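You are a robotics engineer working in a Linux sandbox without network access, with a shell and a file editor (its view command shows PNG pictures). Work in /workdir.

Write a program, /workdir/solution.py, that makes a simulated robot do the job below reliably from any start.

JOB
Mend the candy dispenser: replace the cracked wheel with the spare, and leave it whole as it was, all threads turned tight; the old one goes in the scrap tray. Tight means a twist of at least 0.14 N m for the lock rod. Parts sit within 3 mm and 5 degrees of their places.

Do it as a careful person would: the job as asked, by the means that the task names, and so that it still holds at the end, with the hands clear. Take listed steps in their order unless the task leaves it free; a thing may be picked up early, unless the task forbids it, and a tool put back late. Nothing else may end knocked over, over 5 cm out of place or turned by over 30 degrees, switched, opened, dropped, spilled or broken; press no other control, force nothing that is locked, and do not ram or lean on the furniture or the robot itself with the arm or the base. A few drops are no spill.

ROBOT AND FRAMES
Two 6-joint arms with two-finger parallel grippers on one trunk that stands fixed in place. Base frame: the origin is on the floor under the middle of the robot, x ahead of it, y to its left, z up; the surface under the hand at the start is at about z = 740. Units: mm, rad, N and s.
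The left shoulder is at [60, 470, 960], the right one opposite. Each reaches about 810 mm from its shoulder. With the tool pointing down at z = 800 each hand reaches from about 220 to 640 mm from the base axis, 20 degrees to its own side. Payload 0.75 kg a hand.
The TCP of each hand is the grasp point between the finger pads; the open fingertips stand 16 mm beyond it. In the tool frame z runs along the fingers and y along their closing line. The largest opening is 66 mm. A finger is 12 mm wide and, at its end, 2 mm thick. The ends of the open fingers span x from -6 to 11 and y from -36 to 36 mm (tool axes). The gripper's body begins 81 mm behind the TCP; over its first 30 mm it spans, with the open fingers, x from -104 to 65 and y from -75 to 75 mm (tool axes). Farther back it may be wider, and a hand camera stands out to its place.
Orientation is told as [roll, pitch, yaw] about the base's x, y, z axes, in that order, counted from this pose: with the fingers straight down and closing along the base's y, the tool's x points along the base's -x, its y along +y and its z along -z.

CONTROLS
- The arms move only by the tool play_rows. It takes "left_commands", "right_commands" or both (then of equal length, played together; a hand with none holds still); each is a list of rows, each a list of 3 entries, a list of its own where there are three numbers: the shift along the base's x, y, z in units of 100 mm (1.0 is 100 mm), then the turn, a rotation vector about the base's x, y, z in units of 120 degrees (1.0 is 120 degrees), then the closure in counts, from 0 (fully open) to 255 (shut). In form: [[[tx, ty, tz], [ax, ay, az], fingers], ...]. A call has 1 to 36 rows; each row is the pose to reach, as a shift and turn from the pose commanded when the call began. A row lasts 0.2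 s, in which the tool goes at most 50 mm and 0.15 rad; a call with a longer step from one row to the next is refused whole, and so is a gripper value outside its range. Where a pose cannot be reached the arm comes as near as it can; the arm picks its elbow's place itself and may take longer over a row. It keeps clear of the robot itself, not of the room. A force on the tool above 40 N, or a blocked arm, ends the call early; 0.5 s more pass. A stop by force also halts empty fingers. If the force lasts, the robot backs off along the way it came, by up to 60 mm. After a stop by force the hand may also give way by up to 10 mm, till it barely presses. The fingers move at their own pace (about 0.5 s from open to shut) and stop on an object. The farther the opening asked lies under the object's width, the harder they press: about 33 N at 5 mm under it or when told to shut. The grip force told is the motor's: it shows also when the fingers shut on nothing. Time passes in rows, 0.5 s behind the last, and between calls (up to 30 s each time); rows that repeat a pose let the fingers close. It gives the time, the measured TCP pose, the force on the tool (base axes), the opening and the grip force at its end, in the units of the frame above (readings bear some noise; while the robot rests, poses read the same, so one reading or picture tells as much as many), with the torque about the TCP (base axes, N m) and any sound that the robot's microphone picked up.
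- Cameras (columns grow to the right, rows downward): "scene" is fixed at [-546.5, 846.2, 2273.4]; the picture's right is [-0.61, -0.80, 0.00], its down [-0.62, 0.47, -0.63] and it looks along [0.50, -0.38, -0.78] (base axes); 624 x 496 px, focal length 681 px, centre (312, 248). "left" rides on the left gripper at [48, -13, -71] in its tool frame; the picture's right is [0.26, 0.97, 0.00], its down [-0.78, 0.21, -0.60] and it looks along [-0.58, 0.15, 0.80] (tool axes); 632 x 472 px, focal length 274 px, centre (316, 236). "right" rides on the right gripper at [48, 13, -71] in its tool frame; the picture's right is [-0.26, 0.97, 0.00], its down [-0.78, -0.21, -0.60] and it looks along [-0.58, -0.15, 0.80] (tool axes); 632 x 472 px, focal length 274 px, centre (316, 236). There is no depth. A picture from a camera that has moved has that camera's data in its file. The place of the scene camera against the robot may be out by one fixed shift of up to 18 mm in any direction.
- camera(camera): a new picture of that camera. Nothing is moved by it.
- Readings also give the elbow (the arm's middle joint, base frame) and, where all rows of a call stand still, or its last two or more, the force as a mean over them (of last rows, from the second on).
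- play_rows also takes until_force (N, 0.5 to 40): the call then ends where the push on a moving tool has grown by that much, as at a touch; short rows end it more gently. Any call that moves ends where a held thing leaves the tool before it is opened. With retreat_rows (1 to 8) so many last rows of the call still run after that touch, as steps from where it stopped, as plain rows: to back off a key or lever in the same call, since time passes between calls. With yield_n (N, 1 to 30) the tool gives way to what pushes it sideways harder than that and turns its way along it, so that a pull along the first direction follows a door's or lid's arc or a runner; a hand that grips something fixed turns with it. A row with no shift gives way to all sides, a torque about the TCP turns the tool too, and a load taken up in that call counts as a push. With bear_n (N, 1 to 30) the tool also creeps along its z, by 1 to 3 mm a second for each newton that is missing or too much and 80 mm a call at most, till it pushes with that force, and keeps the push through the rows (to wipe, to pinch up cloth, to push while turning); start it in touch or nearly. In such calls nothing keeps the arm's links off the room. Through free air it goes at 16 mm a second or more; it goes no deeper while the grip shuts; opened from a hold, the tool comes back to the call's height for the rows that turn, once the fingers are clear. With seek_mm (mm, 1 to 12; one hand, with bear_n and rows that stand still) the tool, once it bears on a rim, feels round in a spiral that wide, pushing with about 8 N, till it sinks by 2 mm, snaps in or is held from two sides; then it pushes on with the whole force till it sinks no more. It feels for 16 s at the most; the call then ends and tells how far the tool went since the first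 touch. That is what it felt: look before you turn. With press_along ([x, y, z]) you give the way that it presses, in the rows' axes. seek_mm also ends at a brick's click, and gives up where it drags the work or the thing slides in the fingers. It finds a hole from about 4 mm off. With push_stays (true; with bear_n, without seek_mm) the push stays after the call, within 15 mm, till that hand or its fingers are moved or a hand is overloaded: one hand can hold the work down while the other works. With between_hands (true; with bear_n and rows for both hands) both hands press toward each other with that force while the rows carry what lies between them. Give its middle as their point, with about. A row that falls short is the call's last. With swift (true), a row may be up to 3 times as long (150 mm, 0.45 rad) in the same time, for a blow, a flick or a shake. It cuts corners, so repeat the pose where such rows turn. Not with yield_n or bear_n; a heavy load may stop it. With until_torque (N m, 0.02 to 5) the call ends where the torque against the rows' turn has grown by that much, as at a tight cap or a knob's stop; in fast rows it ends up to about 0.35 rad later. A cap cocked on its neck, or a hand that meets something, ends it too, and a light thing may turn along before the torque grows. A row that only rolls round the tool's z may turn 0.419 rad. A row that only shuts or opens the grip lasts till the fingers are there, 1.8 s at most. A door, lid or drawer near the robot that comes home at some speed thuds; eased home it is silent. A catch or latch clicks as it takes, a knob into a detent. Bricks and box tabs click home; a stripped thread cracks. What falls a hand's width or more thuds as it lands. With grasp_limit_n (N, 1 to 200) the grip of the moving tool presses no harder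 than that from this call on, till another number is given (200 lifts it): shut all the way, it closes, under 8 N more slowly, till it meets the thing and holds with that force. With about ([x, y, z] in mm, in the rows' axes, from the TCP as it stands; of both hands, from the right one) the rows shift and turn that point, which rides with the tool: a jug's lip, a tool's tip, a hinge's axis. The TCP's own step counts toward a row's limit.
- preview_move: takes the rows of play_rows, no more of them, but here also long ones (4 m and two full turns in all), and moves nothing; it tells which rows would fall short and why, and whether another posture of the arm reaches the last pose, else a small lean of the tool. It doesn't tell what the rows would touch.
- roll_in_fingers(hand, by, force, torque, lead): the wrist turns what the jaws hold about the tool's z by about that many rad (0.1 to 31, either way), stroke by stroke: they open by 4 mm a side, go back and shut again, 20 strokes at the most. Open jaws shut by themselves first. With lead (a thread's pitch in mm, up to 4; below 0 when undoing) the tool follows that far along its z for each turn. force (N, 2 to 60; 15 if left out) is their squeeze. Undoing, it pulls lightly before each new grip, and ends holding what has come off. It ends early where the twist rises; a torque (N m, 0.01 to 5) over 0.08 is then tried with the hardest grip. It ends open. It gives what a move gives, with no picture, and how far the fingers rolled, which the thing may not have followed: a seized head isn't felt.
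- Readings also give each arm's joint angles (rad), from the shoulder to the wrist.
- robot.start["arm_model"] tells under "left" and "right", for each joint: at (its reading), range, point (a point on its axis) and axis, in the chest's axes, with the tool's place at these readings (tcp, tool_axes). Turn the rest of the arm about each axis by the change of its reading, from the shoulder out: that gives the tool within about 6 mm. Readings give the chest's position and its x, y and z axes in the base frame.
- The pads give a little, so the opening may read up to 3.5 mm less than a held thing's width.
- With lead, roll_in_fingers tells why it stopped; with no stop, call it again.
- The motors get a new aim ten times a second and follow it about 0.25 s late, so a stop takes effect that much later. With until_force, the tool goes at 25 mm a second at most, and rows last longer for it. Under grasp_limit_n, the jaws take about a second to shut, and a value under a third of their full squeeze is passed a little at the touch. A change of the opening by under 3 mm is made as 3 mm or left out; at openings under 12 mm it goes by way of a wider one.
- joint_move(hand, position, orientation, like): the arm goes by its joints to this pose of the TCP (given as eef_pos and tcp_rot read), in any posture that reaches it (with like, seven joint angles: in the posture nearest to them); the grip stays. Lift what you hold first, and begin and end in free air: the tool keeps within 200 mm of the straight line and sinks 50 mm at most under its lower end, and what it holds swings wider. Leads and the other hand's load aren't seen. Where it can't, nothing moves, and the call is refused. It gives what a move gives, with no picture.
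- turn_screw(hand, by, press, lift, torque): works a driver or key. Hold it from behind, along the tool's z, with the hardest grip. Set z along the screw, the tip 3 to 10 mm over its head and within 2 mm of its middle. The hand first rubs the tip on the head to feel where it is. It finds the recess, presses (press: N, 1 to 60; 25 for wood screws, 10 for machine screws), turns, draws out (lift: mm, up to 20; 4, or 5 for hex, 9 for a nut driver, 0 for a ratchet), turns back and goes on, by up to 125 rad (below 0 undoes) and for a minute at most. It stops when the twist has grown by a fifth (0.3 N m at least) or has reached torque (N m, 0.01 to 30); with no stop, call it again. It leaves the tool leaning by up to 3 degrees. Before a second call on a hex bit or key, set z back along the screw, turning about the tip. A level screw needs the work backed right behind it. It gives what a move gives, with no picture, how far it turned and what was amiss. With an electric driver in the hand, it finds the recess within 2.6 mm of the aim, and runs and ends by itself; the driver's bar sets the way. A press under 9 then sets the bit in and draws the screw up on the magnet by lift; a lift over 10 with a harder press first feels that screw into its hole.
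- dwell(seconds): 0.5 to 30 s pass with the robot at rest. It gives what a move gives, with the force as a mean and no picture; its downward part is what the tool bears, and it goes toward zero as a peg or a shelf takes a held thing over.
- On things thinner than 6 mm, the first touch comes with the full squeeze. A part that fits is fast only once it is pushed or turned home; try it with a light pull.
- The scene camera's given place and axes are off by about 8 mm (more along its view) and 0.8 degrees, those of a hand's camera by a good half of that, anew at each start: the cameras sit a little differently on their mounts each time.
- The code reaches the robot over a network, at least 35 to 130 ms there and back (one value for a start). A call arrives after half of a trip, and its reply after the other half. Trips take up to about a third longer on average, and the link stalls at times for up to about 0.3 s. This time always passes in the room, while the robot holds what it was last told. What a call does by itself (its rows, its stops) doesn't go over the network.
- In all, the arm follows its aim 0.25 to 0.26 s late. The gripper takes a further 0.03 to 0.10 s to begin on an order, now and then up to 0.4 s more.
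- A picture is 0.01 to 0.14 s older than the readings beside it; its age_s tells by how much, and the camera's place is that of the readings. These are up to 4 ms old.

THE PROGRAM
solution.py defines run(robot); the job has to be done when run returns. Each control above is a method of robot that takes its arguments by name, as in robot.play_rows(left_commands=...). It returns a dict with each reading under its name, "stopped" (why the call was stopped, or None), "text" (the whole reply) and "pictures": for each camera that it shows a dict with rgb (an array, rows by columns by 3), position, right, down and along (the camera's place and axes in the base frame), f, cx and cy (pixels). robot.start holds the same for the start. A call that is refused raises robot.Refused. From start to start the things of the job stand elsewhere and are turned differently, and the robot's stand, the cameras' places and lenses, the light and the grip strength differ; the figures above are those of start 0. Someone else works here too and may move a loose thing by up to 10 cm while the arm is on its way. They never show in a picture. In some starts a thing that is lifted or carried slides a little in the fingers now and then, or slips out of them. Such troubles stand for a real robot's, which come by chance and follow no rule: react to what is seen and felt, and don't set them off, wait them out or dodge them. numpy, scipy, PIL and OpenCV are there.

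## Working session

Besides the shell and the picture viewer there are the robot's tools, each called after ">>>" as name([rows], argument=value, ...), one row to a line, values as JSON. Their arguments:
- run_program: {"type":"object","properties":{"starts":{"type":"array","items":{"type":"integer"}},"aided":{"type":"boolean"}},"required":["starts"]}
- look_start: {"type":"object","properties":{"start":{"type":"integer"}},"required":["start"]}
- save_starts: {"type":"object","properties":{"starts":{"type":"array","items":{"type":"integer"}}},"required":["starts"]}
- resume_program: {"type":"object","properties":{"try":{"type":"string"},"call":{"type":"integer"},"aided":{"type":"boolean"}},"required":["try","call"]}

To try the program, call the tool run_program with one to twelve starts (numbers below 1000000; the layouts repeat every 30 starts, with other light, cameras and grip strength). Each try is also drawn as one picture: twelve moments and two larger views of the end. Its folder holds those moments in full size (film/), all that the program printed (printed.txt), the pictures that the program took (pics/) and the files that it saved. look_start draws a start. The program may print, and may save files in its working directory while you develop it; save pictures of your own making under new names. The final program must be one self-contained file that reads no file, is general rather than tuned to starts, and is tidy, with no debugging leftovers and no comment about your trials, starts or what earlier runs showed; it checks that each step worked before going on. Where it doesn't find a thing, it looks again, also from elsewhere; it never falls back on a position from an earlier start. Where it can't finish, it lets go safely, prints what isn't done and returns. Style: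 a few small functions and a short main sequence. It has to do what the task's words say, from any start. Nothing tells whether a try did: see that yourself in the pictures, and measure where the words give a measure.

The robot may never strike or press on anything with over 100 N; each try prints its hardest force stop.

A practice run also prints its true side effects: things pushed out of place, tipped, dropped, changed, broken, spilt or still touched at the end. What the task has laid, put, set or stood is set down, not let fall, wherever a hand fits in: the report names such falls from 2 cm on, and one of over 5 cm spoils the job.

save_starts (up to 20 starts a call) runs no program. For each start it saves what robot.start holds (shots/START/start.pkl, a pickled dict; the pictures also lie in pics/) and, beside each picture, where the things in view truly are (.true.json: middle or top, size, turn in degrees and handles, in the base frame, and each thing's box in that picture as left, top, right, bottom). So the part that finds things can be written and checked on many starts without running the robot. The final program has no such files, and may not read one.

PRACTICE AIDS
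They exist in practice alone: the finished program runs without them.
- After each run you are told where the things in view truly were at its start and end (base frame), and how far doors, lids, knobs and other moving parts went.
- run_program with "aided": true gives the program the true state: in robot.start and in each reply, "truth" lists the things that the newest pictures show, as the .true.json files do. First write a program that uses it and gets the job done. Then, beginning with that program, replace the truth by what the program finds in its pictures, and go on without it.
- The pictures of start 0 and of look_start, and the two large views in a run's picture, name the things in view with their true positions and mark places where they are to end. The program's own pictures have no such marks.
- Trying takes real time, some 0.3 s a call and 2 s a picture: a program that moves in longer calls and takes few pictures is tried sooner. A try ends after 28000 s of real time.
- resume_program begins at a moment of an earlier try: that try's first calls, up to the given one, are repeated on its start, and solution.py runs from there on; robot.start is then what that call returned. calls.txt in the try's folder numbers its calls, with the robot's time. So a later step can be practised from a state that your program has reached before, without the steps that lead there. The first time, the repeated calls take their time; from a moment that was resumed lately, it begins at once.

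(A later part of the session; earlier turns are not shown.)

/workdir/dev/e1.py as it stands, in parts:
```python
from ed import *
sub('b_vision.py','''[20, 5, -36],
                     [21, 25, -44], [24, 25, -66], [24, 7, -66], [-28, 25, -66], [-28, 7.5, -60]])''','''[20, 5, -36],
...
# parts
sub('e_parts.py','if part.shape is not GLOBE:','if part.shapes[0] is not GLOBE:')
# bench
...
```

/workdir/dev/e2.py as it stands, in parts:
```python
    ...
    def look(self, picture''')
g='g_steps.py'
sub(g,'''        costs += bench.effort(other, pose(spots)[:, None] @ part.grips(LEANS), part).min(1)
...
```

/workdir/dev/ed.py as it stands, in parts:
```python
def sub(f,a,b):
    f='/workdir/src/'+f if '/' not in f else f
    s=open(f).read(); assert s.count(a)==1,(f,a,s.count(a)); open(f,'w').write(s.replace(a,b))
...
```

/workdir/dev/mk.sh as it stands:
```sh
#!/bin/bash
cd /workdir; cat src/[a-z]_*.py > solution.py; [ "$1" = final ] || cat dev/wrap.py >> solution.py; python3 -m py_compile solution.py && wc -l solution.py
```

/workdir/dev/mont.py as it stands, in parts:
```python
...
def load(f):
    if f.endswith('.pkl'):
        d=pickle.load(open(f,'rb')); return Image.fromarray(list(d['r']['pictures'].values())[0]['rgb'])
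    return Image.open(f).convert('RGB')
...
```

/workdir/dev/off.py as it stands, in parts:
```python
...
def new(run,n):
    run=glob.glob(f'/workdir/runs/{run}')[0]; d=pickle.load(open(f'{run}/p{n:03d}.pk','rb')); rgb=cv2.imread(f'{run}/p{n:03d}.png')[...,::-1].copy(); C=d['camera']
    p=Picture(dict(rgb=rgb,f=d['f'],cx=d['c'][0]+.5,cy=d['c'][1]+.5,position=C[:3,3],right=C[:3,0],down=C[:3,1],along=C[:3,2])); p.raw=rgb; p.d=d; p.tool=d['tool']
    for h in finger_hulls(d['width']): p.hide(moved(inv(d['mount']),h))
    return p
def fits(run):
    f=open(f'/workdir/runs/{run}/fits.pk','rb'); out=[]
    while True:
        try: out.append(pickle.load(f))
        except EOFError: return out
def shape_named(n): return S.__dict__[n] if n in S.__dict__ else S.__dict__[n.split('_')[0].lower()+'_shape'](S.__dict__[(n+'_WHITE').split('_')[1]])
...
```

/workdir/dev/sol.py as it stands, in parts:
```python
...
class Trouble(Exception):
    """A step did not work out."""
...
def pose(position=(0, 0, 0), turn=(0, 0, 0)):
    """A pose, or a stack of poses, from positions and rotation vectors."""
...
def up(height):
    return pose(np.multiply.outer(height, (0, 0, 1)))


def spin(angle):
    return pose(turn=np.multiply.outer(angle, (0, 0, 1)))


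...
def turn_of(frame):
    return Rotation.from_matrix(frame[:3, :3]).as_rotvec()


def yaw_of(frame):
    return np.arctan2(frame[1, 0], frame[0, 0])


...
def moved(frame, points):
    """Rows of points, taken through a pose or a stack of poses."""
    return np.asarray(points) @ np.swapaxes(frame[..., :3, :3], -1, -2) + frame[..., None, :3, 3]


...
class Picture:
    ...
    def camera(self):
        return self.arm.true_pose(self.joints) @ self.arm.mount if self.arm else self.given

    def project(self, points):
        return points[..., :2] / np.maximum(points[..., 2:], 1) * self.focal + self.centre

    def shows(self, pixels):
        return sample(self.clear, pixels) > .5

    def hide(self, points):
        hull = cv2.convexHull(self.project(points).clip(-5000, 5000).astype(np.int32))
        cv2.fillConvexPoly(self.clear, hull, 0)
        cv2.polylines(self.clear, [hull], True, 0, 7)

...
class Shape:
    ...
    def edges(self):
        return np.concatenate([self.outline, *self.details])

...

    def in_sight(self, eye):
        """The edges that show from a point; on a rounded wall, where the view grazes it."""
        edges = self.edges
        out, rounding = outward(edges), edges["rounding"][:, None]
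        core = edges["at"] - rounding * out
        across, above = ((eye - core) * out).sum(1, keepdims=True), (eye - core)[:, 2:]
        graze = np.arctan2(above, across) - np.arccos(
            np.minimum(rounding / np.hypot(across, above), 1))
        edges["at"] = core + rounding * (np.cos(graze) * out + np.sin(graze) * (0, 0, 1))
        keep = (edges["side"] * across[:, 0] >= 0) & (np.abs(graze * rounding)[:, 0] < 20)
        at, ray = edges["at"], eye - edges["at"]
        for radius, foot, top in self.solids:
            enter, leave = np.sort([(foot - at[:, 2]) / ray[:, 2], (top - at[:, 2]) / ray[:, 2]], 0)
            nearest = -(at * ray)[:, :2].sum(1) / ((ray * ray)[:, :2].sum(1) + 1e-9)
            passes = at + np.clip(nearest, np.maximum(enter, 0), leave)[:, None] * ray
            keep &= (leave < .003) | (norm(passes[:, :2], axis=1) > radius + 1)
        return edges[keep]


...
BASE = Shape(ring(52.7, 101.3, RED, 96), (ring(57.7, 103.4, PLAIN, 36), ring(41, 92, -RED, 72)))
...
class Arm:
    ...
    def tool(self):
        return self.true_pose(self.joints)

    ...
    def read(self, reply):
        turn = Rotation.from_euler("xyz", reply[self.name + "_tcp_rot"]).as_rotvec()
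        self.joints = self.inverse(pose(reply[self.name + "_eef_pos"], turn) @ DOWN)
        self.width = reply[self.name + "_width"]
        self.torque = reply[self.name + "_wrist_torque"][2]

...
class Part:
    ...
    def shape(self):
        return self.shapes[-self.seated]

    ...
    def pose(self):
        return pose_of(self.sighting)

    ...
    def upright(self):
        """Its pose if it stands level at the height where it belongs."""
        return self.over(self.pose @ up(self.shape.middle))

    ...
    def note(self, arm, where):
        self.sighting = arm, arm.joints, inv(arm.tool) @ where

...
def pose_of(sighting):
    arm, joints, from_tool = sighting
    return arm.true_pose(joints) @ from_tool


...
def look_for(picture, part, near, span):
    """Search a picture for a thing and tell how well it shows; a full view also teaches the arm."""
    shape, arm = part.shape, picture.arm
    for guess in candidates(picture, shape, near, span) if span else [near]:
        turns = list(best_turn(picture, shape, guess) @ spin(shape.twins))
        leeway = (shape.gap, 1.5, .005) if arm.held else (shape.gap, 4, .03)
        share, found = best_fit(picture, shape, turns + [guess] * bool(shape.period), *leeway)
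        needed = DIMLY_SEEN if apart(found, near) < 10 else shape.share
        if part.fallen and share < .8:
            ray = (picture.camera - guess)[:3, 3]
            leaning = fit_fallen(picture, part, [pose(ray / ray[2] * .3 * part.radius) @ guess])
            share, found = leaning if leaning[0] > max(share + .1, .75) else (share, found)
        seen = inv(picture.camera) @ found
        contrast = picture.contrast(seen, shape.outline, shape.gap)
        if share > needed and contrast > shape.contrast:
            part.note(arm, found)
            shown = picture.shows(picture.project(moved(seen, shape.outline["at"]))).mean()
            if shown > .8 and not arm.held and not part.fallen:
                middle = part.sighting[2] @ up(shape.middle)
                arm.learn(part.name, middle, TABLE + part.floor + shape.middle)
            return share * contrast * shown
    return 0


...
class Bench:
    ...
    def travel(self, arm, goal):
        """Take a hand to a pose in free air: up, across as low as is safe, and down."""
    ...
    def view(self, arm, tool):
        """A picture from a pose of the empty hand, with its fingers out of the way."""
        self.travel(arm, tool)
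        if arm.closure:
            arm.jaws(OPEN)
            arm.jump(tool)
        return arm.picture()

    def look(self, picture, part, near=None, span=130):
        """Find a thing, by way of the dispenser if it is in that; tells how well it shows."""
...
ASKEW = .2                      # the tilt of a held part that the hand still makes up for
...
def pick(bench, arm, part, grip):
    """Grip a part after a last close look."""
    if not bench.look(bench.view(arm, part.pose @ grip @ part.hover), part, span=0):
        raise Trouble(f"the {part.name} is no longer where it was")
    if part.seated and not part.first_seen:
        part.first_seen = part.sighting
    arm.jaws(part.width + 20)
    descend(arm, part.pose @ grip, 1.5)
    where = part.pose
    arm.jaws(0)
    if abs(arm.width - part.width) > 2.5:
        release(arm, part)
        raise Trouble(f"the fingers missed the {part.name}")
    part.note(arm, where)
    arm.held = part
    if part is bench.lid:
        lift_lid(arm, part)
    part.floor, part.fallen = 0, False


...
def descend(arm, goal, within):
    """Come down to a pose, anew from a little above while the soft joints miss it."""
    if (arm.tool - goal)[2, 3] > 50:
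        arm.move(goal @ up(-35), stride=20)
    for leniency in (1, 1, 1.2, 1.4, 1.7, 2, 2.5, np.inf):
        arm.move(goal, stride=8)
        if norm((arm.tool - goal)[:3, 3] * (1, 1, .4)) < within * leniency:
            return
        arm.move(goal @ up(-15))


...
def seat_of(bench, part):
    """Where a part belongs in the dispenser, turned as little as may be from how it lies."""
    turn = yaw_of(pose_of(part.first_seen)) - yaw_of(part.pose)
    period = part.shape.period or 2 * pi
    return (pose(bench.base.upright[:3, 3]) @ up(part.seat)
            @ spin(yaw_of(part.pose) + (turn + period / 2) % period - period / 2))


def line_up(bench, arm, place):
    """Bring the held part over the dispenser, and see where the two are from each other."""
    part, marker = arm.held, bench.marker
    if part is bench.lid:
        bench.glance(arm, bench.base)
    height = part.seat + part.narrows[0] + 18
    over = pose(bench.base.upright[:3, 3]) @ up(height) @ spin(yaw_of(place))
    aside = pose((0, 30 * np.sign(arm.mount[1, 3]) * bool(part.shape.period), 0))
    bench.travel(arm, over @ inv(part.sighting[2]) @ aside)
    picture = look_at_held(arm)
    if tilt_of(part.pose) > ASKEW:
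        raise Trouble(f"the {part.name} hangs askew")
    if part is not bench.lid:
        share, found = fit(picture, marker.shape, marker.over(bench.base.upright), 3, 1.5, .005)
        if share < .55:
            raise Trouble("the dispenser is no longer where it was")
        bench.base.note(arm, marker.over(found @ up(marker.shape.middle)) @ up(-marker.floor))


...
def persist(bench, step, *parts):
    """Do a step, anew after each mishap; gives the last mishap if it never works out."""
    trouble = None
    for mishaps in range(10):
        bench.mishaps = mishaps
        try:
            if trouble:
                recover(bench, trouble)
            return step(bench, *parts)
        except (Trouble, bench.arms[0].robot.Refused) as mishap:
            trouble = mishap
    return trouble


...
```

View /workdir/m.png

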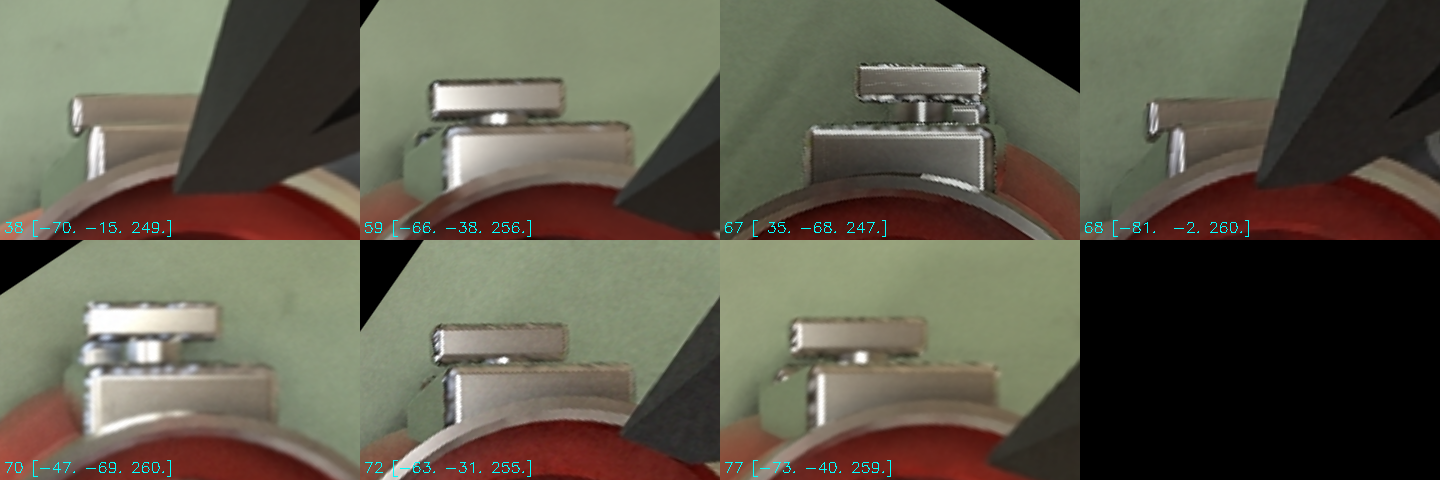

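```bash
cd /workdir
for r in runs/044_* runs/049_*; do python3 - $r <<'E'
import sys,re
T={}
for l in open(sys.argv[1]+'/log.txt'):
    m=re.search(r'TRUE (.*) \[(.*)\]',l)
    if m: T.setdefault(m[1],[]).append([float(x) for x in m[2].split()])
b=T['candy dispenser base']; print(sys.argv[1][5:], 'base turn',b[-1][3]-b[0][3],'disc',T['brush disc'][-1][3]-b[-1][3],'spare',(T['spare'][-1][3]-b[-1][3]+60)%120-60, end=' | ')
E
done; echo; awk '$1>=205 && $1<=232' runs/055_start60/log.txt | cut -c1-150 | grep -A8 "line_up" | head -24; cd dev; python3 - <<'E'
import pickle,glob,numpy as np
M=[]
for r in sorted(glob.glob('/workdir/runs/05[25]_*')+glob.glob('/workdir/runs/049_*')):
    try: d=pickle.load(open(r+'/p015.pk','rb')); M.append(d['mount'][:3,3])
    except: pass
print(np.round(np.percentile(M,[0,10,50,90,100],axis=0)))
E
```

```text
044_start31 base turn -59.0 disc 0.0 spare -1.0 | 044_start32 base turn -2.0 disc -1.0 spare 0.0 | 044_start35 base turn 0.0 disc 0.0 spare -1.0 | 044_start36 base turn 0.0 disc 0.0 spare 0.0 | 044_start38 base turn -8.0 disc 0.0 spare 0.0 | 044_start39 base turn -2.0 disc -1.0 spare -1.0 | 044_start41 base turn 1.0 disc 0.0 spare -1.0 | 044_start43 base turn -1.0 disc -1.0 spare 1.0 | 044_start44 base turn -1.0 disc 0.0 spare -1.0 | 044_start46 base turn -1.0 disc 0.0 spare 1.0 | 044_start54 base turn 1.0 disc 0.0 spare 0.0 | 044_start59 base turn 2.0 disc 0.0 spare 2.0 | 049_start33 base turn 0.0 disc 0.0 spare -2.0 | 049_start34 base turn 0.0 disc 0.0 spare 0.0 | 049_start37 base turn 5.0 disc 0.0 spare 1.0 | 049_start40 base turn 0.0 disc 0.0 spare 0.0 | 049_start42 base turn 0.0 disc -30.0 spare 36.0 | 049_start45 base turn 2.0 disc 0.0 spare -2.0 | 049_start48 base turn 1.0 disc -1.0 spare -1.0 | 049_start49 base turn 1.0 disc 0.0 spare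 0.0 | 049_start50 base turn 0.0 disc 1.0 spare 0.0 | 049_start51 base turn 0.0 disc 0.0 spare 0.0 | 049_start52 base turn 0.0 disc 1.0 spare 0.0 | 049_start53 base turn 0.0 disc 30.0 spare -3.0 | 
221  448.6   line_up  left [289.7 210.7 834. ][0. 0.]y-29.4 
222  455.4    go 26 [267.7 189.6 904.6][0.  0.2]y-51.6 miss [ 0.1 -0.6  0.4] F6
223  455.4    PIC 43 left [267.7 189.6 904.6][0.  0.2]y-51.6 err [ 0.1  0.4 -0.8  2.9 -0.6] 3.1
223  455.4     fit DISC_GREY (0.83 [266.3 191.6 882.9][-0.2  0.1]y-29.1) d [0.  0.1 0.4] c0.06
223  455.4     fit BASE (0.00 [289.7 210.7 740. ][0. 0.]y-29.5) d [0. 0. 0.] c0.30
223  455.4    TROUBLE the dispenser is no longer where it was
223  455.4  recover  the dispenser is no longer where it was 
224  457.6   go 4 [267.9 189.6 924.3][-0.2  0.1]y-51.7 miss [ 0.2  0.  -0.2] F9
224  457.6   set_down  left [300.  20. 740.][0. 0.]y-29.2 {'anyhow': True}
[[ 32. -20. -78.]
 [ 42. -17. -77.]
 [ 49. -14. -71.]
 [ 54. -10. -64.]
 [ 57.  -8. -58.]]
```

```bash
cd /workdir/dev; cat > aside.py <<'E'
from off import *
import re,os
for run in sorted(os.listdir('/workdir/runs')):
    if run[:3] not in ('049','052','055'): continue
    L=open(f'/workdir/runs/{run}/log.txt').read().splitlines(); F=fits(run); o=[]; done=set()
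    for i,l in enumerate(L):
        if 'line_up' in l:
            m=[re.search(r'PIC (\d+)',x) for x in L[i:i+5]]; m=[x for x in m if x]
            if not m: continue
            n=int(m[0][1]); fs=[f for f in F if f[0]==n]
            held=[f for f in fs if f[1][:4] in('DISC','WHEE') and f[1]!='DISC_BRIGHT']; base=[f for f in fs if f[1]=='BASE']
            if not held or not base or held[0][1] in done: continue
            done.add(held[0][1]); p=new(run,n); p.hide(moved(held[0][3],shape_named(held[0][1]).outline['at']))
            v=[]
            for extra in (0,15,30,45):
                cam=p.tool@pose((0,-extra,0))@p.d['mount']; W=p.camera@base[0][2]
                v.append(p.shows(p.project(moved(inv(cam)@W,BASE.edges['at']))).mean())
            o.append(f'{held[0][1][:4]} {base[0][4]:.2f} {np.array(v)}')
    if o: print(run[4:],p.d['mount'][:3,3].round(),*o)
E
python3 aside.py
```

```text
start33 [ 47. -10. -65.] WHEE 0.96 [0.45 0.49 0.52 0.55] DISC 0.95 [0.3  0.39 0.46 0.5 ]
start34 [ 45. -11. -68.] WHEE 0.99 [0.42 0.46 0.49 0.53] DISC 1.00 [0.24 0.37 0.42 0.46]
start37 [ 46. -16. -68.] WHEE 0.99 [0.43 0.47 0.49 0.52] DISC 1.00 [0.24 0.36 0.41 0.46]
start40 [ 49. -12. -68.] WHEE 0.92 [0.42 0.48 0.5  0.54] DISC 1.00 [0.28 0.4  0.45 0.5 ]
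start45 [ 57. -17. -76.] WHEE 0.91 [0.45 0.49 0.53 0.57] DISC 1.00 [0.33 0.42 0.47 0.51]
start48 [ 54. -13. -78.] WHEE 0.89 [0.46 0.48 0.51 0.55] DISC 0.96 [0.35 0.42 0.47 0.51]
start49 [ 47. -16. -71.] WHEE 0.95 [0.4  0.45 0.47 0.5 ] DISC 0.98 [0.28 0.37 0.44 0.48]
start50 [ 42. -13. -60.] WHEE 0.99 [0.36 0.43 0.46 0.5 ] DISC 1.00 [0.24 0.38 0.42 0.46]
start51 [ 42. -15. -66.] WHEE 0.94 [0.38 0.43 0.46 0.49] DISC 0.93 [0.23 0.34 0.4  0.44]
start52 [ 47. -11. -62.] WHEE 0.98 [0.43 0.47 0.52 0.55] DISC 0.96 [0.25 0.38 0.46 0.5 ]
start61 [ 50. -15. -73.] WHEE 0.91 [0.43 0.48 0.51 0.54] DISC 0.93 [0.28 0.39 0.43 0.47]
start63 [ 52. -13. -74.] WHEE 0.99 [0.43 0.48 0.5  0.54] DISC 0.99 [0.33 0.41 0.46 0.51]
start64 [ 50. -14. -75.] WHEE 1.00 [0.43 0.47 0.5  0.53] DISC 1.00 [0.32 0.4  0.46 0.49]
start65 [ 49. -10. -69.] WHEE 0.94 [0.44 0.48 0.51 0.55] DISC 0.97 [0.28 0.39 0.44 0.48]
start66 [ 47. -15. -70.] WHEE 1.00 [0.41 0.44 0.48 0.51] DISC 1.00 [0.24 0.37 0.44 0.48]
start67 [ 50. -11. -66.] WHEE 0.98 [0.45 0.49 0.53 0.58] DISC 1.00 [0.25 0.39 0.46 0.51]
start68 [ 54. -11. -77.] WHEE 0.98 [0.43 0.48 0.5  0.55] DISC 1.00 [0.35 0.42 0.47 0.52]
start69 [ 54. -14. -76.] WHEE 0.93 [0.45 0.49 0.52 0.55] DISC 0.99 [0.34 0.43 0.48 0.52]
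start70 [ 55. -20. -77.] WHEE 0.93 [0.46 0.48 0.51 0.55] DISC 0.94 [0.29 0.4  0.46 0.5 ]
start72 [ 46.  -8. -72.] WHEE 0.96 [0.43 0.45 0.48 0.51] DISC 1.00 [0.28 0.39 0.43 0.48]
start60 [ 32. -12. -58.] WHEE 1.00 [0.24 0.3  0.34 0.4 ] DISC 0.00 [0.15 0.24 0.33 0.36]
start62 [ 49. -17. -72.] WHEE 0.98 [0.43 0.47 0.5  0.53] DISC 0.97 [0.3  0.39 0.45 0.49]
start71 [ 47. -14. -69.] WHEE 0.97 [0.43 0.46 0.49 0.53] DISC 0.98 [0.25 0.38 0.44 0.48]
start73 [ 53. -16. -76.] WHEE 0.95 [0.44 0.47 0.5  0.54] DISC 0.94 [0.31 0.4  0.46 0.5 ]
start74 [ 52. -10. -73.] WHEE 0.97 [0.48 0.5  0.54 0.58] DISC 1.00 [0.35 0.42 0.48 0.51]
start75 [ 47. -15. -69.] WHEE 0.96 [0.42 0.46 0.49 0.52] DISC 0.98 [0.24 0.37 0.43 0.48]
start76 [ 47. -10. -77.] WHEE 0.94 [0.43 0.46 0.48 0.51] DISC 1.00 [0.29 0.39 0.43 0.47]
start77 [ 57. -16. -76.] WHEE 0.90 [0.47 0.5  0.54 0.58] DISC 0.99 [0.37 0.44 0.5  0.54]
start78 [ 42. -12. -67.] WHEE 0.97 [0.38 0.43 0.45 0.49] DISC 1.00 [0.23 0.37 0.41 0.45]
start79 [ 51. -17. -74.] WHEE 0.95 [0.42 0.47 0.49 0.52] DISC 1.00 [0.28 0.39 0.45 0.49]
start80 [ 49. -11. -74.] WHEE 0.99 [0.41 0.46 0.49 0.52] DISC 0.97 [0.29 0.39 0.44 0.48]
start81 [ 40. -10. -61.] WHEE 0.96 [0.33 0.41 0.44 0.48] DISC 1.00 [0.22 0.35 0.41 0.45]
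```

```bash
cd /workdir; cp -r src dev/src_055; cat dev/ed.py; cd dev; python3 - <<'E'
from ed import *
import inspect
sub('b_vision','''    def in_sight(self, eye):''','''    def turned_like(self, where, other):
        """Of all poses in which it looks as in this one, the one turned most like another."""
        period = self.period or 2 * pi
        return where @ spin(round(yaw_of(inv(where) @ other) / period) * period)

    def in_sight(self, eye):''')
sub('e_parts','''            part.note(arm, found)
            shown''','''            part.note(arm, shape.turned_like(found, near))
            shown''')
sub('g_steps','''    if not bench.look(bench.view(arm, part.pose @ grip @ part.hover), part, span=0):
''','''    planned = part.pose
    seen = bench.look(bench.view(arm, planned @ grip @ part.hover), part, span=0)
    if not seen or norm(turn_of(inv(planned) @ part.pose)) > ASKEW:
''')
sub('g_steps','''        if norm((arm.tool - goal)[:3, 3] * (1, 1, .4)) < within * leniency:
            return
''','''        miss = norm((arm.tool - goal)[:3, 3] * (1, 1, .4))
        if miss > 15:
            raise Trouble(f"the {arm.name} hand does not get there")
        if miss < within * leniency:
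            return
''')
sub('g_steps','''    turn = yaw_of(pose_of(part.first_seen)) - yaw_of(part.pose)
    period = part.shape.period or 2 * pi
    return (pose(bench.base.upright[:3, 3]) @ up(part.seat)
            @ spin(yaw_of(part.pose) + (turn + period / 2) % period - period / 2))
''','''    seat = pose(bench.base.upright[:3, 3]) @ up(part.seat) @ spin(yaw_of(pose_of(part.first_seen)))
    return part.shape.turned_like(seat, part.pose)
''')
sub('g_steps','''    aside = pose((0, 30 * np.sign(arm.mount[1, 3]) * bool(part.shape.period), 0))
    bench.travel(arm, over @ inv(part.sighting[2]) @ aside)
''','''    aside = (part.radius + 5 * bench.mishaps) * np.sign(arm.mount[1, 3]) * bool(part.shape.period)
    bench.travel(arm, over @ inv(part.sighting[2]) @ pose((0, aside, 0)))
''')
sub('g_steps','except (Trouble, bench.arms[0].robot.Refused) as mishap','except (Trouble, ValueError, bench.arms[0].robot.Refused) as mishap')
E
cd ..; dev/mk.sh; awk 'length>100' src/*.py; diff -rq src dev/src_055
python3 - <<'E'
import re,glob,numpy as np
# biggest misses of non-touch descents inside pick/enter/reach
M=[]
for r in glob.glob('/workdir/runs/05[25]_*/log.txt')+glob.glob('/workdir/runs/049_*/log.txt'):
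    for l in open(r):
        m=re.search(r' go \d+ .* miss \[(.*)\]',l)
        if m:
            v=np.array(m[1].split(),float); d=np.linalg.norm(v*(1,1,.4))
            if d>8 and 'start78' not in r: M.append((round(d),r[14:25],l[:60]))
print(len(M)); [print(x) for x in sorted(M)[-14:]]
E
```

```text
def sub(f,a,b):
    f='/workdir/src/'+f if '/' not in f else f
    s=open(f).read(); assert s.count(a)==1,(f,a,s.count(a)); open(f,'w').write(s.replace(a,b))
def between(f,a,b,new):
    f='/workdir/src/'+f if '/' not in f else f
    s=open(f).read(); assert s.count(a)==1,(f,a,s.count(a)); i=s.index(a); j=s.index(b,i+1) if b else len(s); open(f,'w').write(s[:i]+new+s[j:])
1447 solution.py
5
(10, '052_start72', '131  253.3    go 9 [408.3 347.7 916.5][ 2.1 -0.6]y-19.5 miss')
(22, '055_start77', '161  327.6     go 22 [300.1  56.9 921.9][0.2 0.3]y65.3 miss ')
(25, '052_start66', '164  331.3     go 14 [393.2  17.  871.8][-0.  -0.1]y55.5 mis')
(29, '052_start61', '162  332.9     go 17 [299.9  68.8 872.2][0.2 0.1]y65.7 miss ')
(112, '049_start42', '175  347.7    go 29 [392.6 -16.5 872.9][ 0.2 -0.3]y-55.8 mis')Traceback (most recent call last):
  File "<stdin>", line 3, in <module>
  File "/workdir/dev/ed.py", line 3, in sub
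    s=open(f).read(); assert s.count(a)==1,(f,a,s.count(a)); open(f,'w').write(s.replace(a,b))
      ~~~~^^^
FileNotFoundError: [Errno 2] No such file or directory: '/workdir/src/b_vision'
```

```bash
cd /workdir/dev; python3 - <<'E'
from ed import *
sub('b_vision.py','''    def in_sight(self, eye):''','''    def turned_like(self, where, other):
        """Of all poses in which it looks as in this one, the one turned most like another."""
        period = self.period or 2 * pi
        return where @ spin(round(yaw_of(inv(where) @ other) / period) * period)

    def in_sight(self, eye):''')
sub('e_parts.py','''            part.note(arm, found)
            shown''','''            part.note(arm, shape.turned_like(found, near))
            shown''')
sub('g_steps.py','''    if not bench.look(bench.view(arm, part.pose @ grip @ part.hover), part, span=0):
''','''    planned = part.pose
    seen = bench.look(bench.view(arm, planned @ grip @ part.hover), part, span=0)
    if not seen or abs(yaw_of(inv(planned) @ part.pose)) > .3:
''')
sub('g_steps.py','''        if norm((arm.tool - goal)[:3, 3] * (1, 1, .4)) < within * leniency:
            return
''','''        miss = norm((arm.tool - goal)[:3, 3] * (1, 1, .4))
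        if miss < within * leniency:
            return
        if miss > 15:
            raise Trouble(f"the {arm.name} hand does not get there")
''')
sub('g_steps.py','''    turn = yaw_of(pose_of(part.first_seen)) - yaw_of(part.pose)
    period = part.shape.period or 2 * pi
    return (pose(bench.base.upright[:3, 3]) @ up(part.seat)
            @ spin(yaw_of(part.pose) + (turn + period / 2) % period - period / 2))
''','''    seat = pose(bench.base.upright[:3, 3]) @ up(part.seat) @ spin(yaw_of(pose_of(part.first_seen)))
    return part.shape.turned_like(seat, part.pose)
''')
sub('g_steps.py','''    aside = pose((0, 30 * np.sign(arm.mount[1, 3]) * bool(part.shape.period), 0))
    bench.travel(arm, over @ inv(part.sighting[2]) @ aside)
''','''    aside = (part.radius + 5 * bench.mishaps) * np.sign(arm.mount[1, 3]) * bool(part.shape.period)
    bench.travel(arm, over @ inv(part.sighting[2]) @ pose((0, aside, 0)))
''')
sub('g_steps.py','except (Trouble, bench.arms[0].robot.Refused) as mishap','except (Trouble, ValueError, bench.arms[0].robot.Refused) as mishap')
E
cd ..; dev/mk.sh; awk 'length>100' src/*.py; diff -rq src dev/src_055; cat dev/sum.sh
```

```text
1455 solution.py
Files src/b_vision.py and dev/src_055/b_vision.py differ
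Files src/e_parts.py and dev/src_055/e_parts.py differ
Files src/g_steps.py and dev/src_055/g_steps.py differ
#!/bin/bash
for r in /workdir/runs/$1_start*; do echo "== $(basename $r) $(date -r $r/p000.png +%H:%M)-$(date -r $r/log.txt +%H:%M) $(tail -1 $r/log.txt)"; grep -E " recover |STOPPED.*force|SOUND" $r/log.txt | sed 's/  */ /g; s/recover //; s/stopped in row//' | cut -c1-70 | head -${2:-12} | tr '\n' ';'; echo; done
```

>>> run_program(starts=[60,78,82,83,84,85,86,87,88,89,90,91])

```text
start 60: the program ran to its end; ended at 817 s after 484 calls; force stops 0; side effects: none; picture: runs/056_start60/film.png
truly, at the start (base frame, mm): candy dispenser base middle [297.0, 203.0, 802.0], turned -29.0 degrees; spare middle [267.0, -77.0, 751.0], turned 164.0 degrees; brush disc middle [302.0, 212.0, 843.0], turned -29.0 degrees; candy dispenser globe middle [302.0, 212.0, 876.0], turned -29.0 degrees; candy dispenser lid middle [302.0, 212.0, 926.0], turned -29.0 degrees; lock rod middle [302.0, 212.0, 908.0], turned -29.0 degrees; cracked wheel middle [302.0, 212.0, 821.0], turned -29.0 degrees; scrap tray top [462.0, -177.0, 744.0], turned -106.0 degrees; scrap tray middle [462.0, -177.0, 753.0], turned -106.0 degrees
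truly, at the end (base frame, mm): candy dispenser base middle [297.0, 203.0, 802.0], turned -29.0 degrees; spare middle [303.0, 212.0, 821.0], turned -150.0 degrees; brush disc middle [302.0, 212.0, 843.0], turned -30.0 degrees; candy dispenser globe middle [303.0, 213.0, 876.0], turned -32.0 degrees; candy dispenser lid middle [303.0, 213.0, 926.0], turned -28.0 degrees; lock rod middle [302.0, 212.0, 908.0], turned 123.0 degrees; cracked wheel middle [462.0, -179.0, 755.0], turned -76.0 degrees; scrap tray top [462.0, -177.0, 744.0], turned -106.0 degrees; leaflet middle [561.0, 453.0, 873.0], turned -74.0 degrees

start 78: the program ran to its end; ended at 858 s after 471 calls; force stops 0; side effects: none; picture: runs/056_start78/film.png
truly, at the start (base frame, mm): candy dispenser base middle [397.0, 108.0, 802.0], turned -86.0 degrees; spare middle [353.0, -45.0, 751.0], turned 72.0 degrees; brush disc middle [408.0, 108.0, 843.0], turned -86.0 degrees; candy dispenser globe middle [408.0, 108.0, 876.0], turned -86.0 degrees; candy dispenser lid middle [408.0, 108.0, 926.0], turned -86.0 degrees; lock rod middle [408.0, 108.0, 908.0], turned -86.0 degrees; scrap tray top [382.0, -209.0, 744.0], turned -85.0 degrees; scrap tray middle [382.0, -209.0, 753.0], turned -85.0 degrees; leaflet middle [670.0, 296.0, 873.0], turned -81.0 degrees
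truly, at the end (base frame, mm): candy dispenser base middle [398.0, 108.0, 802.0], turned -86.0 degrees; brush disc middle [409.0, 109.0, 843.0], turned -86.0 degrees; candy dispenser globe middle [409.0, 109.0, 876.0], turned -81.0 degrees; candy dispenser lid middle [409.0, 109.0, 926.0], turned -87.0 degrees; lock rod middle [408.0, 109.0, 908.0], turned 18.0 degrees; cracked wheel middle [381.0, -204.0, 755.0], turned -171.0 degrees; scrap tray top [383.0, -209.0, 744.0], turned -85.0 degrees; scrap tray middle [383.0, -209.0, 753.0], turned -85.0 degrees

start 82: the program ran to its end; ended at 878 s after 464 calls; force stops 0; side effects: none; picture: runs/056_start82/film.png
truly, at the start (base frame, mm): candy dispenser base middle [380.0, 223.0, 802.0], turned -103.0 degrees; spare middle [439.0, -5.0, 751.0], turned -2.0 degrees; brush disc middle [390.0, 220.0, 843.0], turned -103.0 degrees; candy dispenser globe middle [390.0, 220.0, 876.0], turned -103.0 degrees; candy dispenser lid middle [390.0, 220.0, 926.0], turned -103.0 degrees; lock rod middle [390.0, 220.0, 908.0], turned -103.0 degrees; cracked wheel middle [390.0, 220.0, 821.0], turned -103.0 degrees; scrap tray top [507.0, -167.0, 744.0], turned -123.0 degrees; scrap tray middle [507.0, -167.0, 753.0], turned -123.0 degrees; leaflet middle [709.0, 267.0, 873.0], turned -91.0 degrees
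truly, at the end (base frame, mm): candy dispenser base middle [380.0, 223.0, 802.0], turned -103.0 degrees; brush disc middle [390.0, 221.0, 843.0], turned -103.0 degrees; candy dispenser globe middle [390.0, 220.0, 876.0], turned -102.0 degrees; candy dispenser lid middle [390.0, 220.0, 926.0], turned -102.0 degrees; lock rod middle [390.0, 221.0, 908.0], turned 5.0 degrees; cracked wheel middle [515.0, -172.0, 755.0], turned 71.0 degrees; scrap tray top [508.0, -167.0, 744.0], turned -123.0 degrees

start 83: the program ran to its end; ended at 1042 s after 488 calls; force stops 1, the hardest at 40 N; side effects: none; picture: runs/056_start83/film.png
truly, at the start (base frame, mm): candy dispenser base middle [364.0, 119.0, 802.0], turned -78.0 degrees; spare middle [304.0, -87.0, 751.0], turned -81.0 degrees; brush disc middle [374.0, 121.0, 843.0], turned -78.0 degrees; candy dispenser globe middle [374.0, 121.0, 876.0], turned -78.0 degrees; candy dispenser lid middle [374.0, 121.0, 926.0], turned -78.0 degrees; lock rod middle [374.0, 121.0, 908.0], turned -78.0 degrees; cracked wheel middle [374.0, 121.0, 821.0], turned -78.0 degrees; scrap tray top [391.0, -259.0, 744.0], turned -58.0 degrees; scrap tray middle [391.0, -259.0, 753.0], turned -58.0 degrees
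truly, at the end (base frame, mm): candy dispenser base middle [366.0, 117.0, 802.0], turned -72.0 degrees; spare middle [263.0, -46.0, 751.0], turned -24.0 degrees; brush disc middle [428.0, 294.0, 749.0], turned -41.0 degrees; candy dispenser globe middle [326.0, 431.0, 782.0], turned -77.0 degrees; candy dispenser lid middle [483.0, 533.0, 754.0], turned -30.0 degrees; lock rod middle [483.0, 532.0, 790.0], turned -147.0 degrees; cracked wheel middle [388.0, -253.0, 755.0], turned -87.0 degrees; scrap tray top [391.0, -259.0, 744.0], turned -58.0 degrees; scrap tray middle [391.0, -259.0, 753.0], turned -58.0 degrees
Stopped, as the fingers missed the spare wheel. Not done: put in the spare wheel, put back the brush disc, put back the globe, put back the lid, tighten the lock rod

start 84: the program ran to its end; ended at 766 s after 419 calls; force stops 0; side effects: none; picture: runs/056_start84/film.png
truly, at the start (base frame, mm): candy dispenser base middle [379.0, 158.0, 802.0], turned -110.0 degrees; spare middle [289.0, -15.0, 751.0], turned 146.0 degrees; brush disc middle [389.0, 154.0, 843.0], turned -110.0 degrees; candy dispenser globe middle [389.0, 154.0, 876.0], turned -110.0 degrees; candy dispenser lid middle [389.0, 154.0, 926.0], turned -110.0 degrees; lock rod middle [389.0, 154.0, 908.0], turned -110.0 degrees; cracked wheel middle [389.0, 154.0, 821.0], turned -110.0 degrees; scrap tray top [489.0, -148.0, 744.0], turned -83.0 degrees; scrap tray middle [489.0, -148.0, 753.0], turned -83.0 degrees
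truly, at the end (base frame, mm): candy dispenser base middle [379.0, 158.0, 802.0], turned -110.0 degrees; candy dispenser globe middle [390.0, 154.0, 876.0], turned -101.0 degrees; candy dispenser lid middle [389.0, 154.0, 926.0], turned -112.0 degrees; lock rod middle [389.0, 155.0, 908.0], turned -15.0 degrees; cracked wheel middle [490.0, -146.0, 755.0], turned -158.0 degrees; scrap tray top [489.0, -148.0, 744.0], turned -83.0 degrees

start 85: the program ran to its end; ended at 4184 s after 3705 calls; force stops 0; side effects: none; picture: runs/056_start85/film.png
truly, at the start (base frame, mm): candy dispenser base middle [306.0, 240.0, 802.0], turned -13.0 degrees; spare middle [241.0, 58.0, 751.0], turned -100.0 degrees; brush disc middle [309.0, 250.0, 843.0], turned -13.0 degrees; candy dispenser globe middle [309.0, 250.0, 876.0], turned -13.0 degrees; candy dispenser lid middle [309.0, 250.0, 926.0], turned -13.0 degrees; lock rod middle [309.0, 250.0, 908.0], turned -13.0 degrees; cracked wheel middle [309.0, 250.0, 821.0], turned -13.0 degrees; scrap tray top [424.0, -99.0, 744.0], turned -73.0 degrees; leaflet middle [575.0, 496.0, 873.0], turned -108.0 degrees
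truly, at the end (base frame, mm): candy dispenser base middle [294.0, 241.0, 802.0], turned -25.0 degrees; brush disc middle [299.0, 251.0, 843.0], turned -24.0 degrees; candy dispenser globe middle [300.0, 252.0, 876.0], turned -105.0 degrees; candy dispenser lid middle [300.0, 252.0, 926.0], turned -125.0 degrees; lock rod middle [302.0, 253.0, 909.0], turned 63.0 degrees; cracked wheel middle [428.0, -98.0, 755.0], turned -74.0 degrees; scrap tray top [424.0, -99.0, 744.0], turned -73.0 degrees; leaflet middle [575.0, 496.0, 873.0], turned -108.0 degrees
Stopped, as the rod does not get tight. Not done: tighten the lock rod

start 86: the program ran to its end; ended at 783 s after 426 calls; force stops 0; side effects: none; picture: runs/056_start86/film.png
truly, at the start (base frame, mm): candy dispenser base middle [296.0, 297.0, 802.0], turned -78.0 degrees; spare middle [346.0, 139.0, 751.0], turned -25.0 degrees; brush disc middle [306.0, 300.0, 843.0], turned -78.0 degrees; candy dispenser globe middle [306.0, 300.0, 876.0], turned -78.0 degrees; candy dispenser lid middle [306.0, 300.0, 926.0], turned -78.0 degrees; lock rod middle [306.0, 300.0, 908.0], turned -78.0 degrees; cracked wheel middle [306.0, 300.0, 821.0], turned -78.0 degrees; scrap tray top [391.0, -93.0, 744.0], turned 41.0 degrees
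truly, at the end (base frame, mm): candy dispenser base middle [296.0, 298.0, 802.0], turned -78.0 degrees; spare middle [306.0, 299.0, 821.0], turned -78.0 degrees; brush disc middle [306.0, 299.0, 843.0], turned -77.0 degrees; candy dispenser globe middle [306.0, 298.0, 876.0], turned -80.0 degrees; candy dispenser lid middle [306.0, 299.0, 926.0], turned -78.0 degrees; lock rod middle [306.0, 300.0, 908.0], turned 27.0 degrees; cracked wheel middle [393.0, -91.0, 755.0], turned 176.0 degrees; scrap tray top [391.0, -93.0, 744.0], turned 41.0 degrees

start 87: the program ran to its end; ended at 847 s after 436 calls; force stops 0; side effects: none; picture: runs/056_start87/film.png
truly, at the start (base frame, mm): candy dispenser base middle [310.0, 103.0, 802.0], turned -116.0 degrees; spare middle [226.0, -101.0, 751.0], turned -113.0 degrees; brush disc middle [319.0, 98.0, 843.0], turned -116.0 degrees; candy dispenser globe middle [319.0, 98.0, 876.0], turned -116.0 degrees; candy dispenser lid middle [319.0, 98.0, 926.0], turned -116.0 degrees; lock rod middle [319.0, 98.0, 908.0], turned -116.0 degrees; cracked wheel middle [319.0, 98.0, 821.0], turned -116.0 degrees; scrap tray top [523.0, -147.0, 744.0], turned -122.0 degrees; scrap tray middle [523.0, -147.0, 753.0], turned -122.0 degrees
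truly, at the end (base frame, mm): candy dispenser base middle [310.0, 103.0, 802.0], turned -116.0 degrees; brush disc middle [320.0, 99.0, 843.0], turned -116.0 degrees; candy dispenser globe middle [320.0, 98.0, 876.0], turned -123.0 degrees; candy dispenser lid middle [320.0, 98.0, 926.0], turned -116.0 degrees; lock rod middle [320.0, 99.0, 908.0], turned -15.0 degrees; cracked wheel middle [523.0, -149.0, 755.0], turned -107.0 degrees; scrap tray top [523.0, -147.0, 744.0], turned -122.0 degrees

start 88: the program ran to its end; ended at 802 s after 448 calls; force stops 0; side effects: none; picture: runs/056_start88/film.png
truly, at the start (base frame, mm): candy dispenser base middle [434.0, 343.0, 802.0], turned -88.0 degrees; spare middle [384.0, -17.0, 751.0], turned -103.0 degrees; brush disc middle [444.0, 344.0, 843.0], turned -88.0 degrees; candy dispenser globe middle [444.0, 344.0, 876.0], turned -88.0 degrees; candy dispenser lid middle [444.0, 344.0, 926.0], turned -88.0 degrees; lock rod middle [444.0, 344.0, 908.0], turned -88.0 degrees; scrap tray top [538.0, -71.0, 744.0], turned -70.0 degrees
truly, at the end (base frame, mm): candy dispenser base middle [434.0, 344.0, 802.0], turned -89.0 degrees; brush disc middle [445.0, 344.0, 843.0], turned -89.0 degrees; candy dispenser globe middle [446.0, 343.0, 876.0], turned -88.0 degrees; candy dispenser lid middle [446.0, 344.0, 926.0], turned -96.0 degrees; lock rod middle [445.0, 344.0, 908.0], turned 55.0 degrees; cracked wheel middle [538.0, -67.0, 755.0], turned -144.0 degrees; scrap tray top [538.0, -71.0, 744.0], turned -70.0 degrees

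start 89: the program ran to its end; ended at 936 s after 472 calls; force stops 0; side effects: none; picture: runs/056_start89/film.png
truly, at the start (base frame, mm): candy dispenser base middle [327.0, 3.0, 802.0], turned -82.0 degrees; spare middle [339.0, -205.0, 751.0], turned -59.0 degrees; brush disc middle [337.0, 4.0, 843.0], turned -82.0 degrees; candy dispenser globe middle [337.0, 4.0, 876.0], turned -82.0 degrees; candy dispenser lid middle [337.0, 4.0, 926.0], turned -82.0 degrees; lock rod middle [337.0, 4.0, 908.0], turned -82.0 degrees; cracked wheel middle [337.0, 4.0, 821.0], turned -82.0 degrees; scrap tray top [525.0, -209.0, 744.0], turned -56.0 degrees; leaflet middle [603.0, 190.0, 873.0], turned -102.0 degrees; scrap tray middle [525.0, -209.0, 753.0], turned -56.0 degrees
truly, at the end (base frame, mm): candy dispenser base middle [328.0, 4.0, 802.0], turned -80.0 degrees; spare middle [339.0, 6.0, 821.0], turned 162.0 degrees; brush disc middle [339.0, 6.0, 843.0], turned -79.0 degrees; candy dispenser globe middle [339.0, 7.0, 876.0], turned -78.0 degrees; candy dispenser lid middle [339.0, 6.0, 926.0], turned -80.0 degrees; lock rod middle [339.0, 6.0, 908.0], turned 29.0 degrees; cracked wheel middle [521.0, -209.0, 755.0], turned 47.0 degrees; scrap tray top [525.0, -209.0, 744.0], turned -56.0 degrees

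start 90: the program ran to its end; ended at 856 s after 456 calls; force stops 1, the hardest at 47 N; side effects: none; picture: runs/056_start90/film.png
truly, at the start (base frame, mm): candy dispenser base middle [297.0, 203.0, 802.0], turned -29.0 degrees; spare middle [267.0, -77.0, 751.0], turned 164.0 degrees; brush disc middle [302.0, 212.0, 843.0], turned -29.0 degrees; candy dispenser globe middle [302.0, 212.0, 876.0], turned -29.0 degrees; candy dispenser lid middle [302.0, 212.0, 926.0], turned -29.0 degrees; lock rod middle [302.0, 212.0, 908.0], turned -29.0 degrees; cracked wheel middle [302.0, 212.0, 821.0], turned -29.0 degrees; scrap tray top [462.0, -177.0, 744.0], turned -106.0 degrees; leaflet middle [561.0, 453.0, 873.0], turned -74.0 degrees; scrap tray middle [462.0, -177.0, 753.0], turned -106.0 degrees
truly, at the end (base frame, mm): candy dispenser base middle [296.0, 201.0, 802.0], turned -27.0 degrees; brush disc middle [301.0, 210.0, 843.0], turned -27.0 degrees; candy dispenser globe middle [300.0, 210.0, 876.0], turned -34.0 degrees; candy dispenser lid middle [300.0, 210.0, 926.0], turned -28.0 degrees; lock rod middle [300.0, 211.0, 908.0], turned 75.0 degrees; cracked wheel middle [465.0, -174.0, 755.0], turned -30.0 degrees; scrap tray top [462.0, -177.0, 744.0], turned -106.0 degrees; leaflet middle [561.0, 453.0, 873.0], turned -74.0 degrees

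start 91: the program ran to its end; ended at 794 s after 431 calls; force stops 0; side effects: none; picture: runs/056_start91/film.png
truly, at the start (base frame, mm): candy dispenser base middle [477.0, 149.0, 802.0], turned -81.0 degrees; spare middle [289.0, -22.0, 751.0], turned 43.0 degrees; brush disc middle [487.0, 150.0, 843.0], turned -81.0 degrees; candy dispenser globe middle [487.0, 150.0, 876.0], turned -81.0 degrees; candy dispenser lid middle [487.0, 150.0, 926.0], turned -81.0 degrees; lock rod middle [487.0, 150.0, 908.0], turned -81.0 degrees; cracked wheel middle [487.0, 150.0, 821.0], turned -81.0 degrees; scrap tray top [565.0, -246.0, 744.0], turned -99.0 degrees
truly, at the end (base frame, mm): candy dispenser base middle [480.0, 156.0, 802.0], turned -70.0 degrees; brush disc middle [490.0, 160.0, 843.0], turned -69.0 degrees; candy dispenser globe middle [489.0, 159.0, 876.0], turned -76.0 degrees; candy dispenser lid middle [490.0, 159.0, 926.0], turned -68.0 degrees; lock rod middle [490.0, 160.0, 908.0], turned 22.0 degrees; cracked wheel middle [567.0, -255.0, 755.0], turned -159.0 degrees; scrap tray top [565.0, -246.0, 744.0], turned -99.0 degrees
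```

```bash
cd /workdir; dev/sum.sh 056 14; grep -n "STOPPED" runs/056_start83/log.txt runs/056_start90/log.txt | cut -c1-200
```

```text
== 056_start60 22:42-23:05 484  816.9  END cpu 25.796634997

== 056_start78 22:42-23:04 471  858.1  END cpu 31.599441737
170 343.7 the cracked wheel is no longer where it was ;188 389.1  15 (right hand): the held thing left the tool; the commande;
== 056_start82 22:42-23:04 464  878.4  END cpu 25.770531319
187 405.2 the spare wheel is out of reach ;244 512.8 the brush disc is no longer where it was ;
== 056_start83 22:41-23:04 488 1042.4  END cpu 35.458677793999996
 35 71.3 the fingers missed the knob ; 99 187.3 the fingers missed the knob ;266 552.6 the fingers missed the spare wheel ;293 605.3 the fingers missed the spare wheel ;303 622.5 the spare wheel is out of reach ;324 666.2 the fingers missed the spare wheel ;369 769.9 the fingers missed the spare wheel ;387 806.3 STOPPED  4 (left hand): the force on the tool passed its lim;387 806.3  4 (left hand): the force on the tool passed its limit at 40;413 858.3 the fingers missed the spare wheel ;436 905.9  3 (left hand): the held thing left the tool; the commanded ;445 925.3 the spare wheel is out of reach ;
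== 056_start84 22:41-23:02 419  765.7  END cpu 24.470459882

== 056_start85 22:41-02:43 3705 4183.8  END cpu 50.753903234
641 978.7 the rod does not get tight ;979 1334.9 the rod does not get tight ;1294 1669.7 the rod does not get tight ;1678 2064.2 the rod does not get tight ;2017 2414.4 the rod does not get tight ;2329 2741.0 the rod does not get tight ;2663 3096.5 the rod does not get tight ;2970 3415.8 the rod does not get tight ;3321 3780.1 the rod does not get tight ;
== 056_start86 22:42-23:03 426  782.6  END cpu 24.598620413

== 056_start87 22:41-23:03 436  846.8  END cpu 27.076669272

== 056_start88 22:42-23:03 448  802.1  END cpu 25.539782565
216 435.9 the spare wheel does not sit right ;
== 056_start89 22:41-23:06 472  935.8  END cpu 28.582570643

== 056_start90 22:41-23:05 456  856.4  END cpu 25.680938253999997
238 493.2 STOPPED  6 (left hand): the force on the tool passed its lim;238 493.2  6 (left hand): the force on the tool passed its limit at 47;
== 056_start91 22:42-23:03 431  793.5  END cpu 26.513227716

runs/056_start83/log.txt:655:387  806.3     STOPPED stopped in row 4 (left hand): the force on the tool passed its limit at 40 N (the readings are from after the stop); the commanded pose is now the m
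runs/056_start83/log.txt:741:436  905.9    STOPPED stopped in row 3 (left hand): the held thing left the tool; the commanded pose is now the measured one
runs/056_start90/log.txt:411:238  493.2   STOPPED stopped in row 6 (left hand): the force on the tool passed its limit at 47 N (the readings are from after the stop); the commanded pose is now the mea
```

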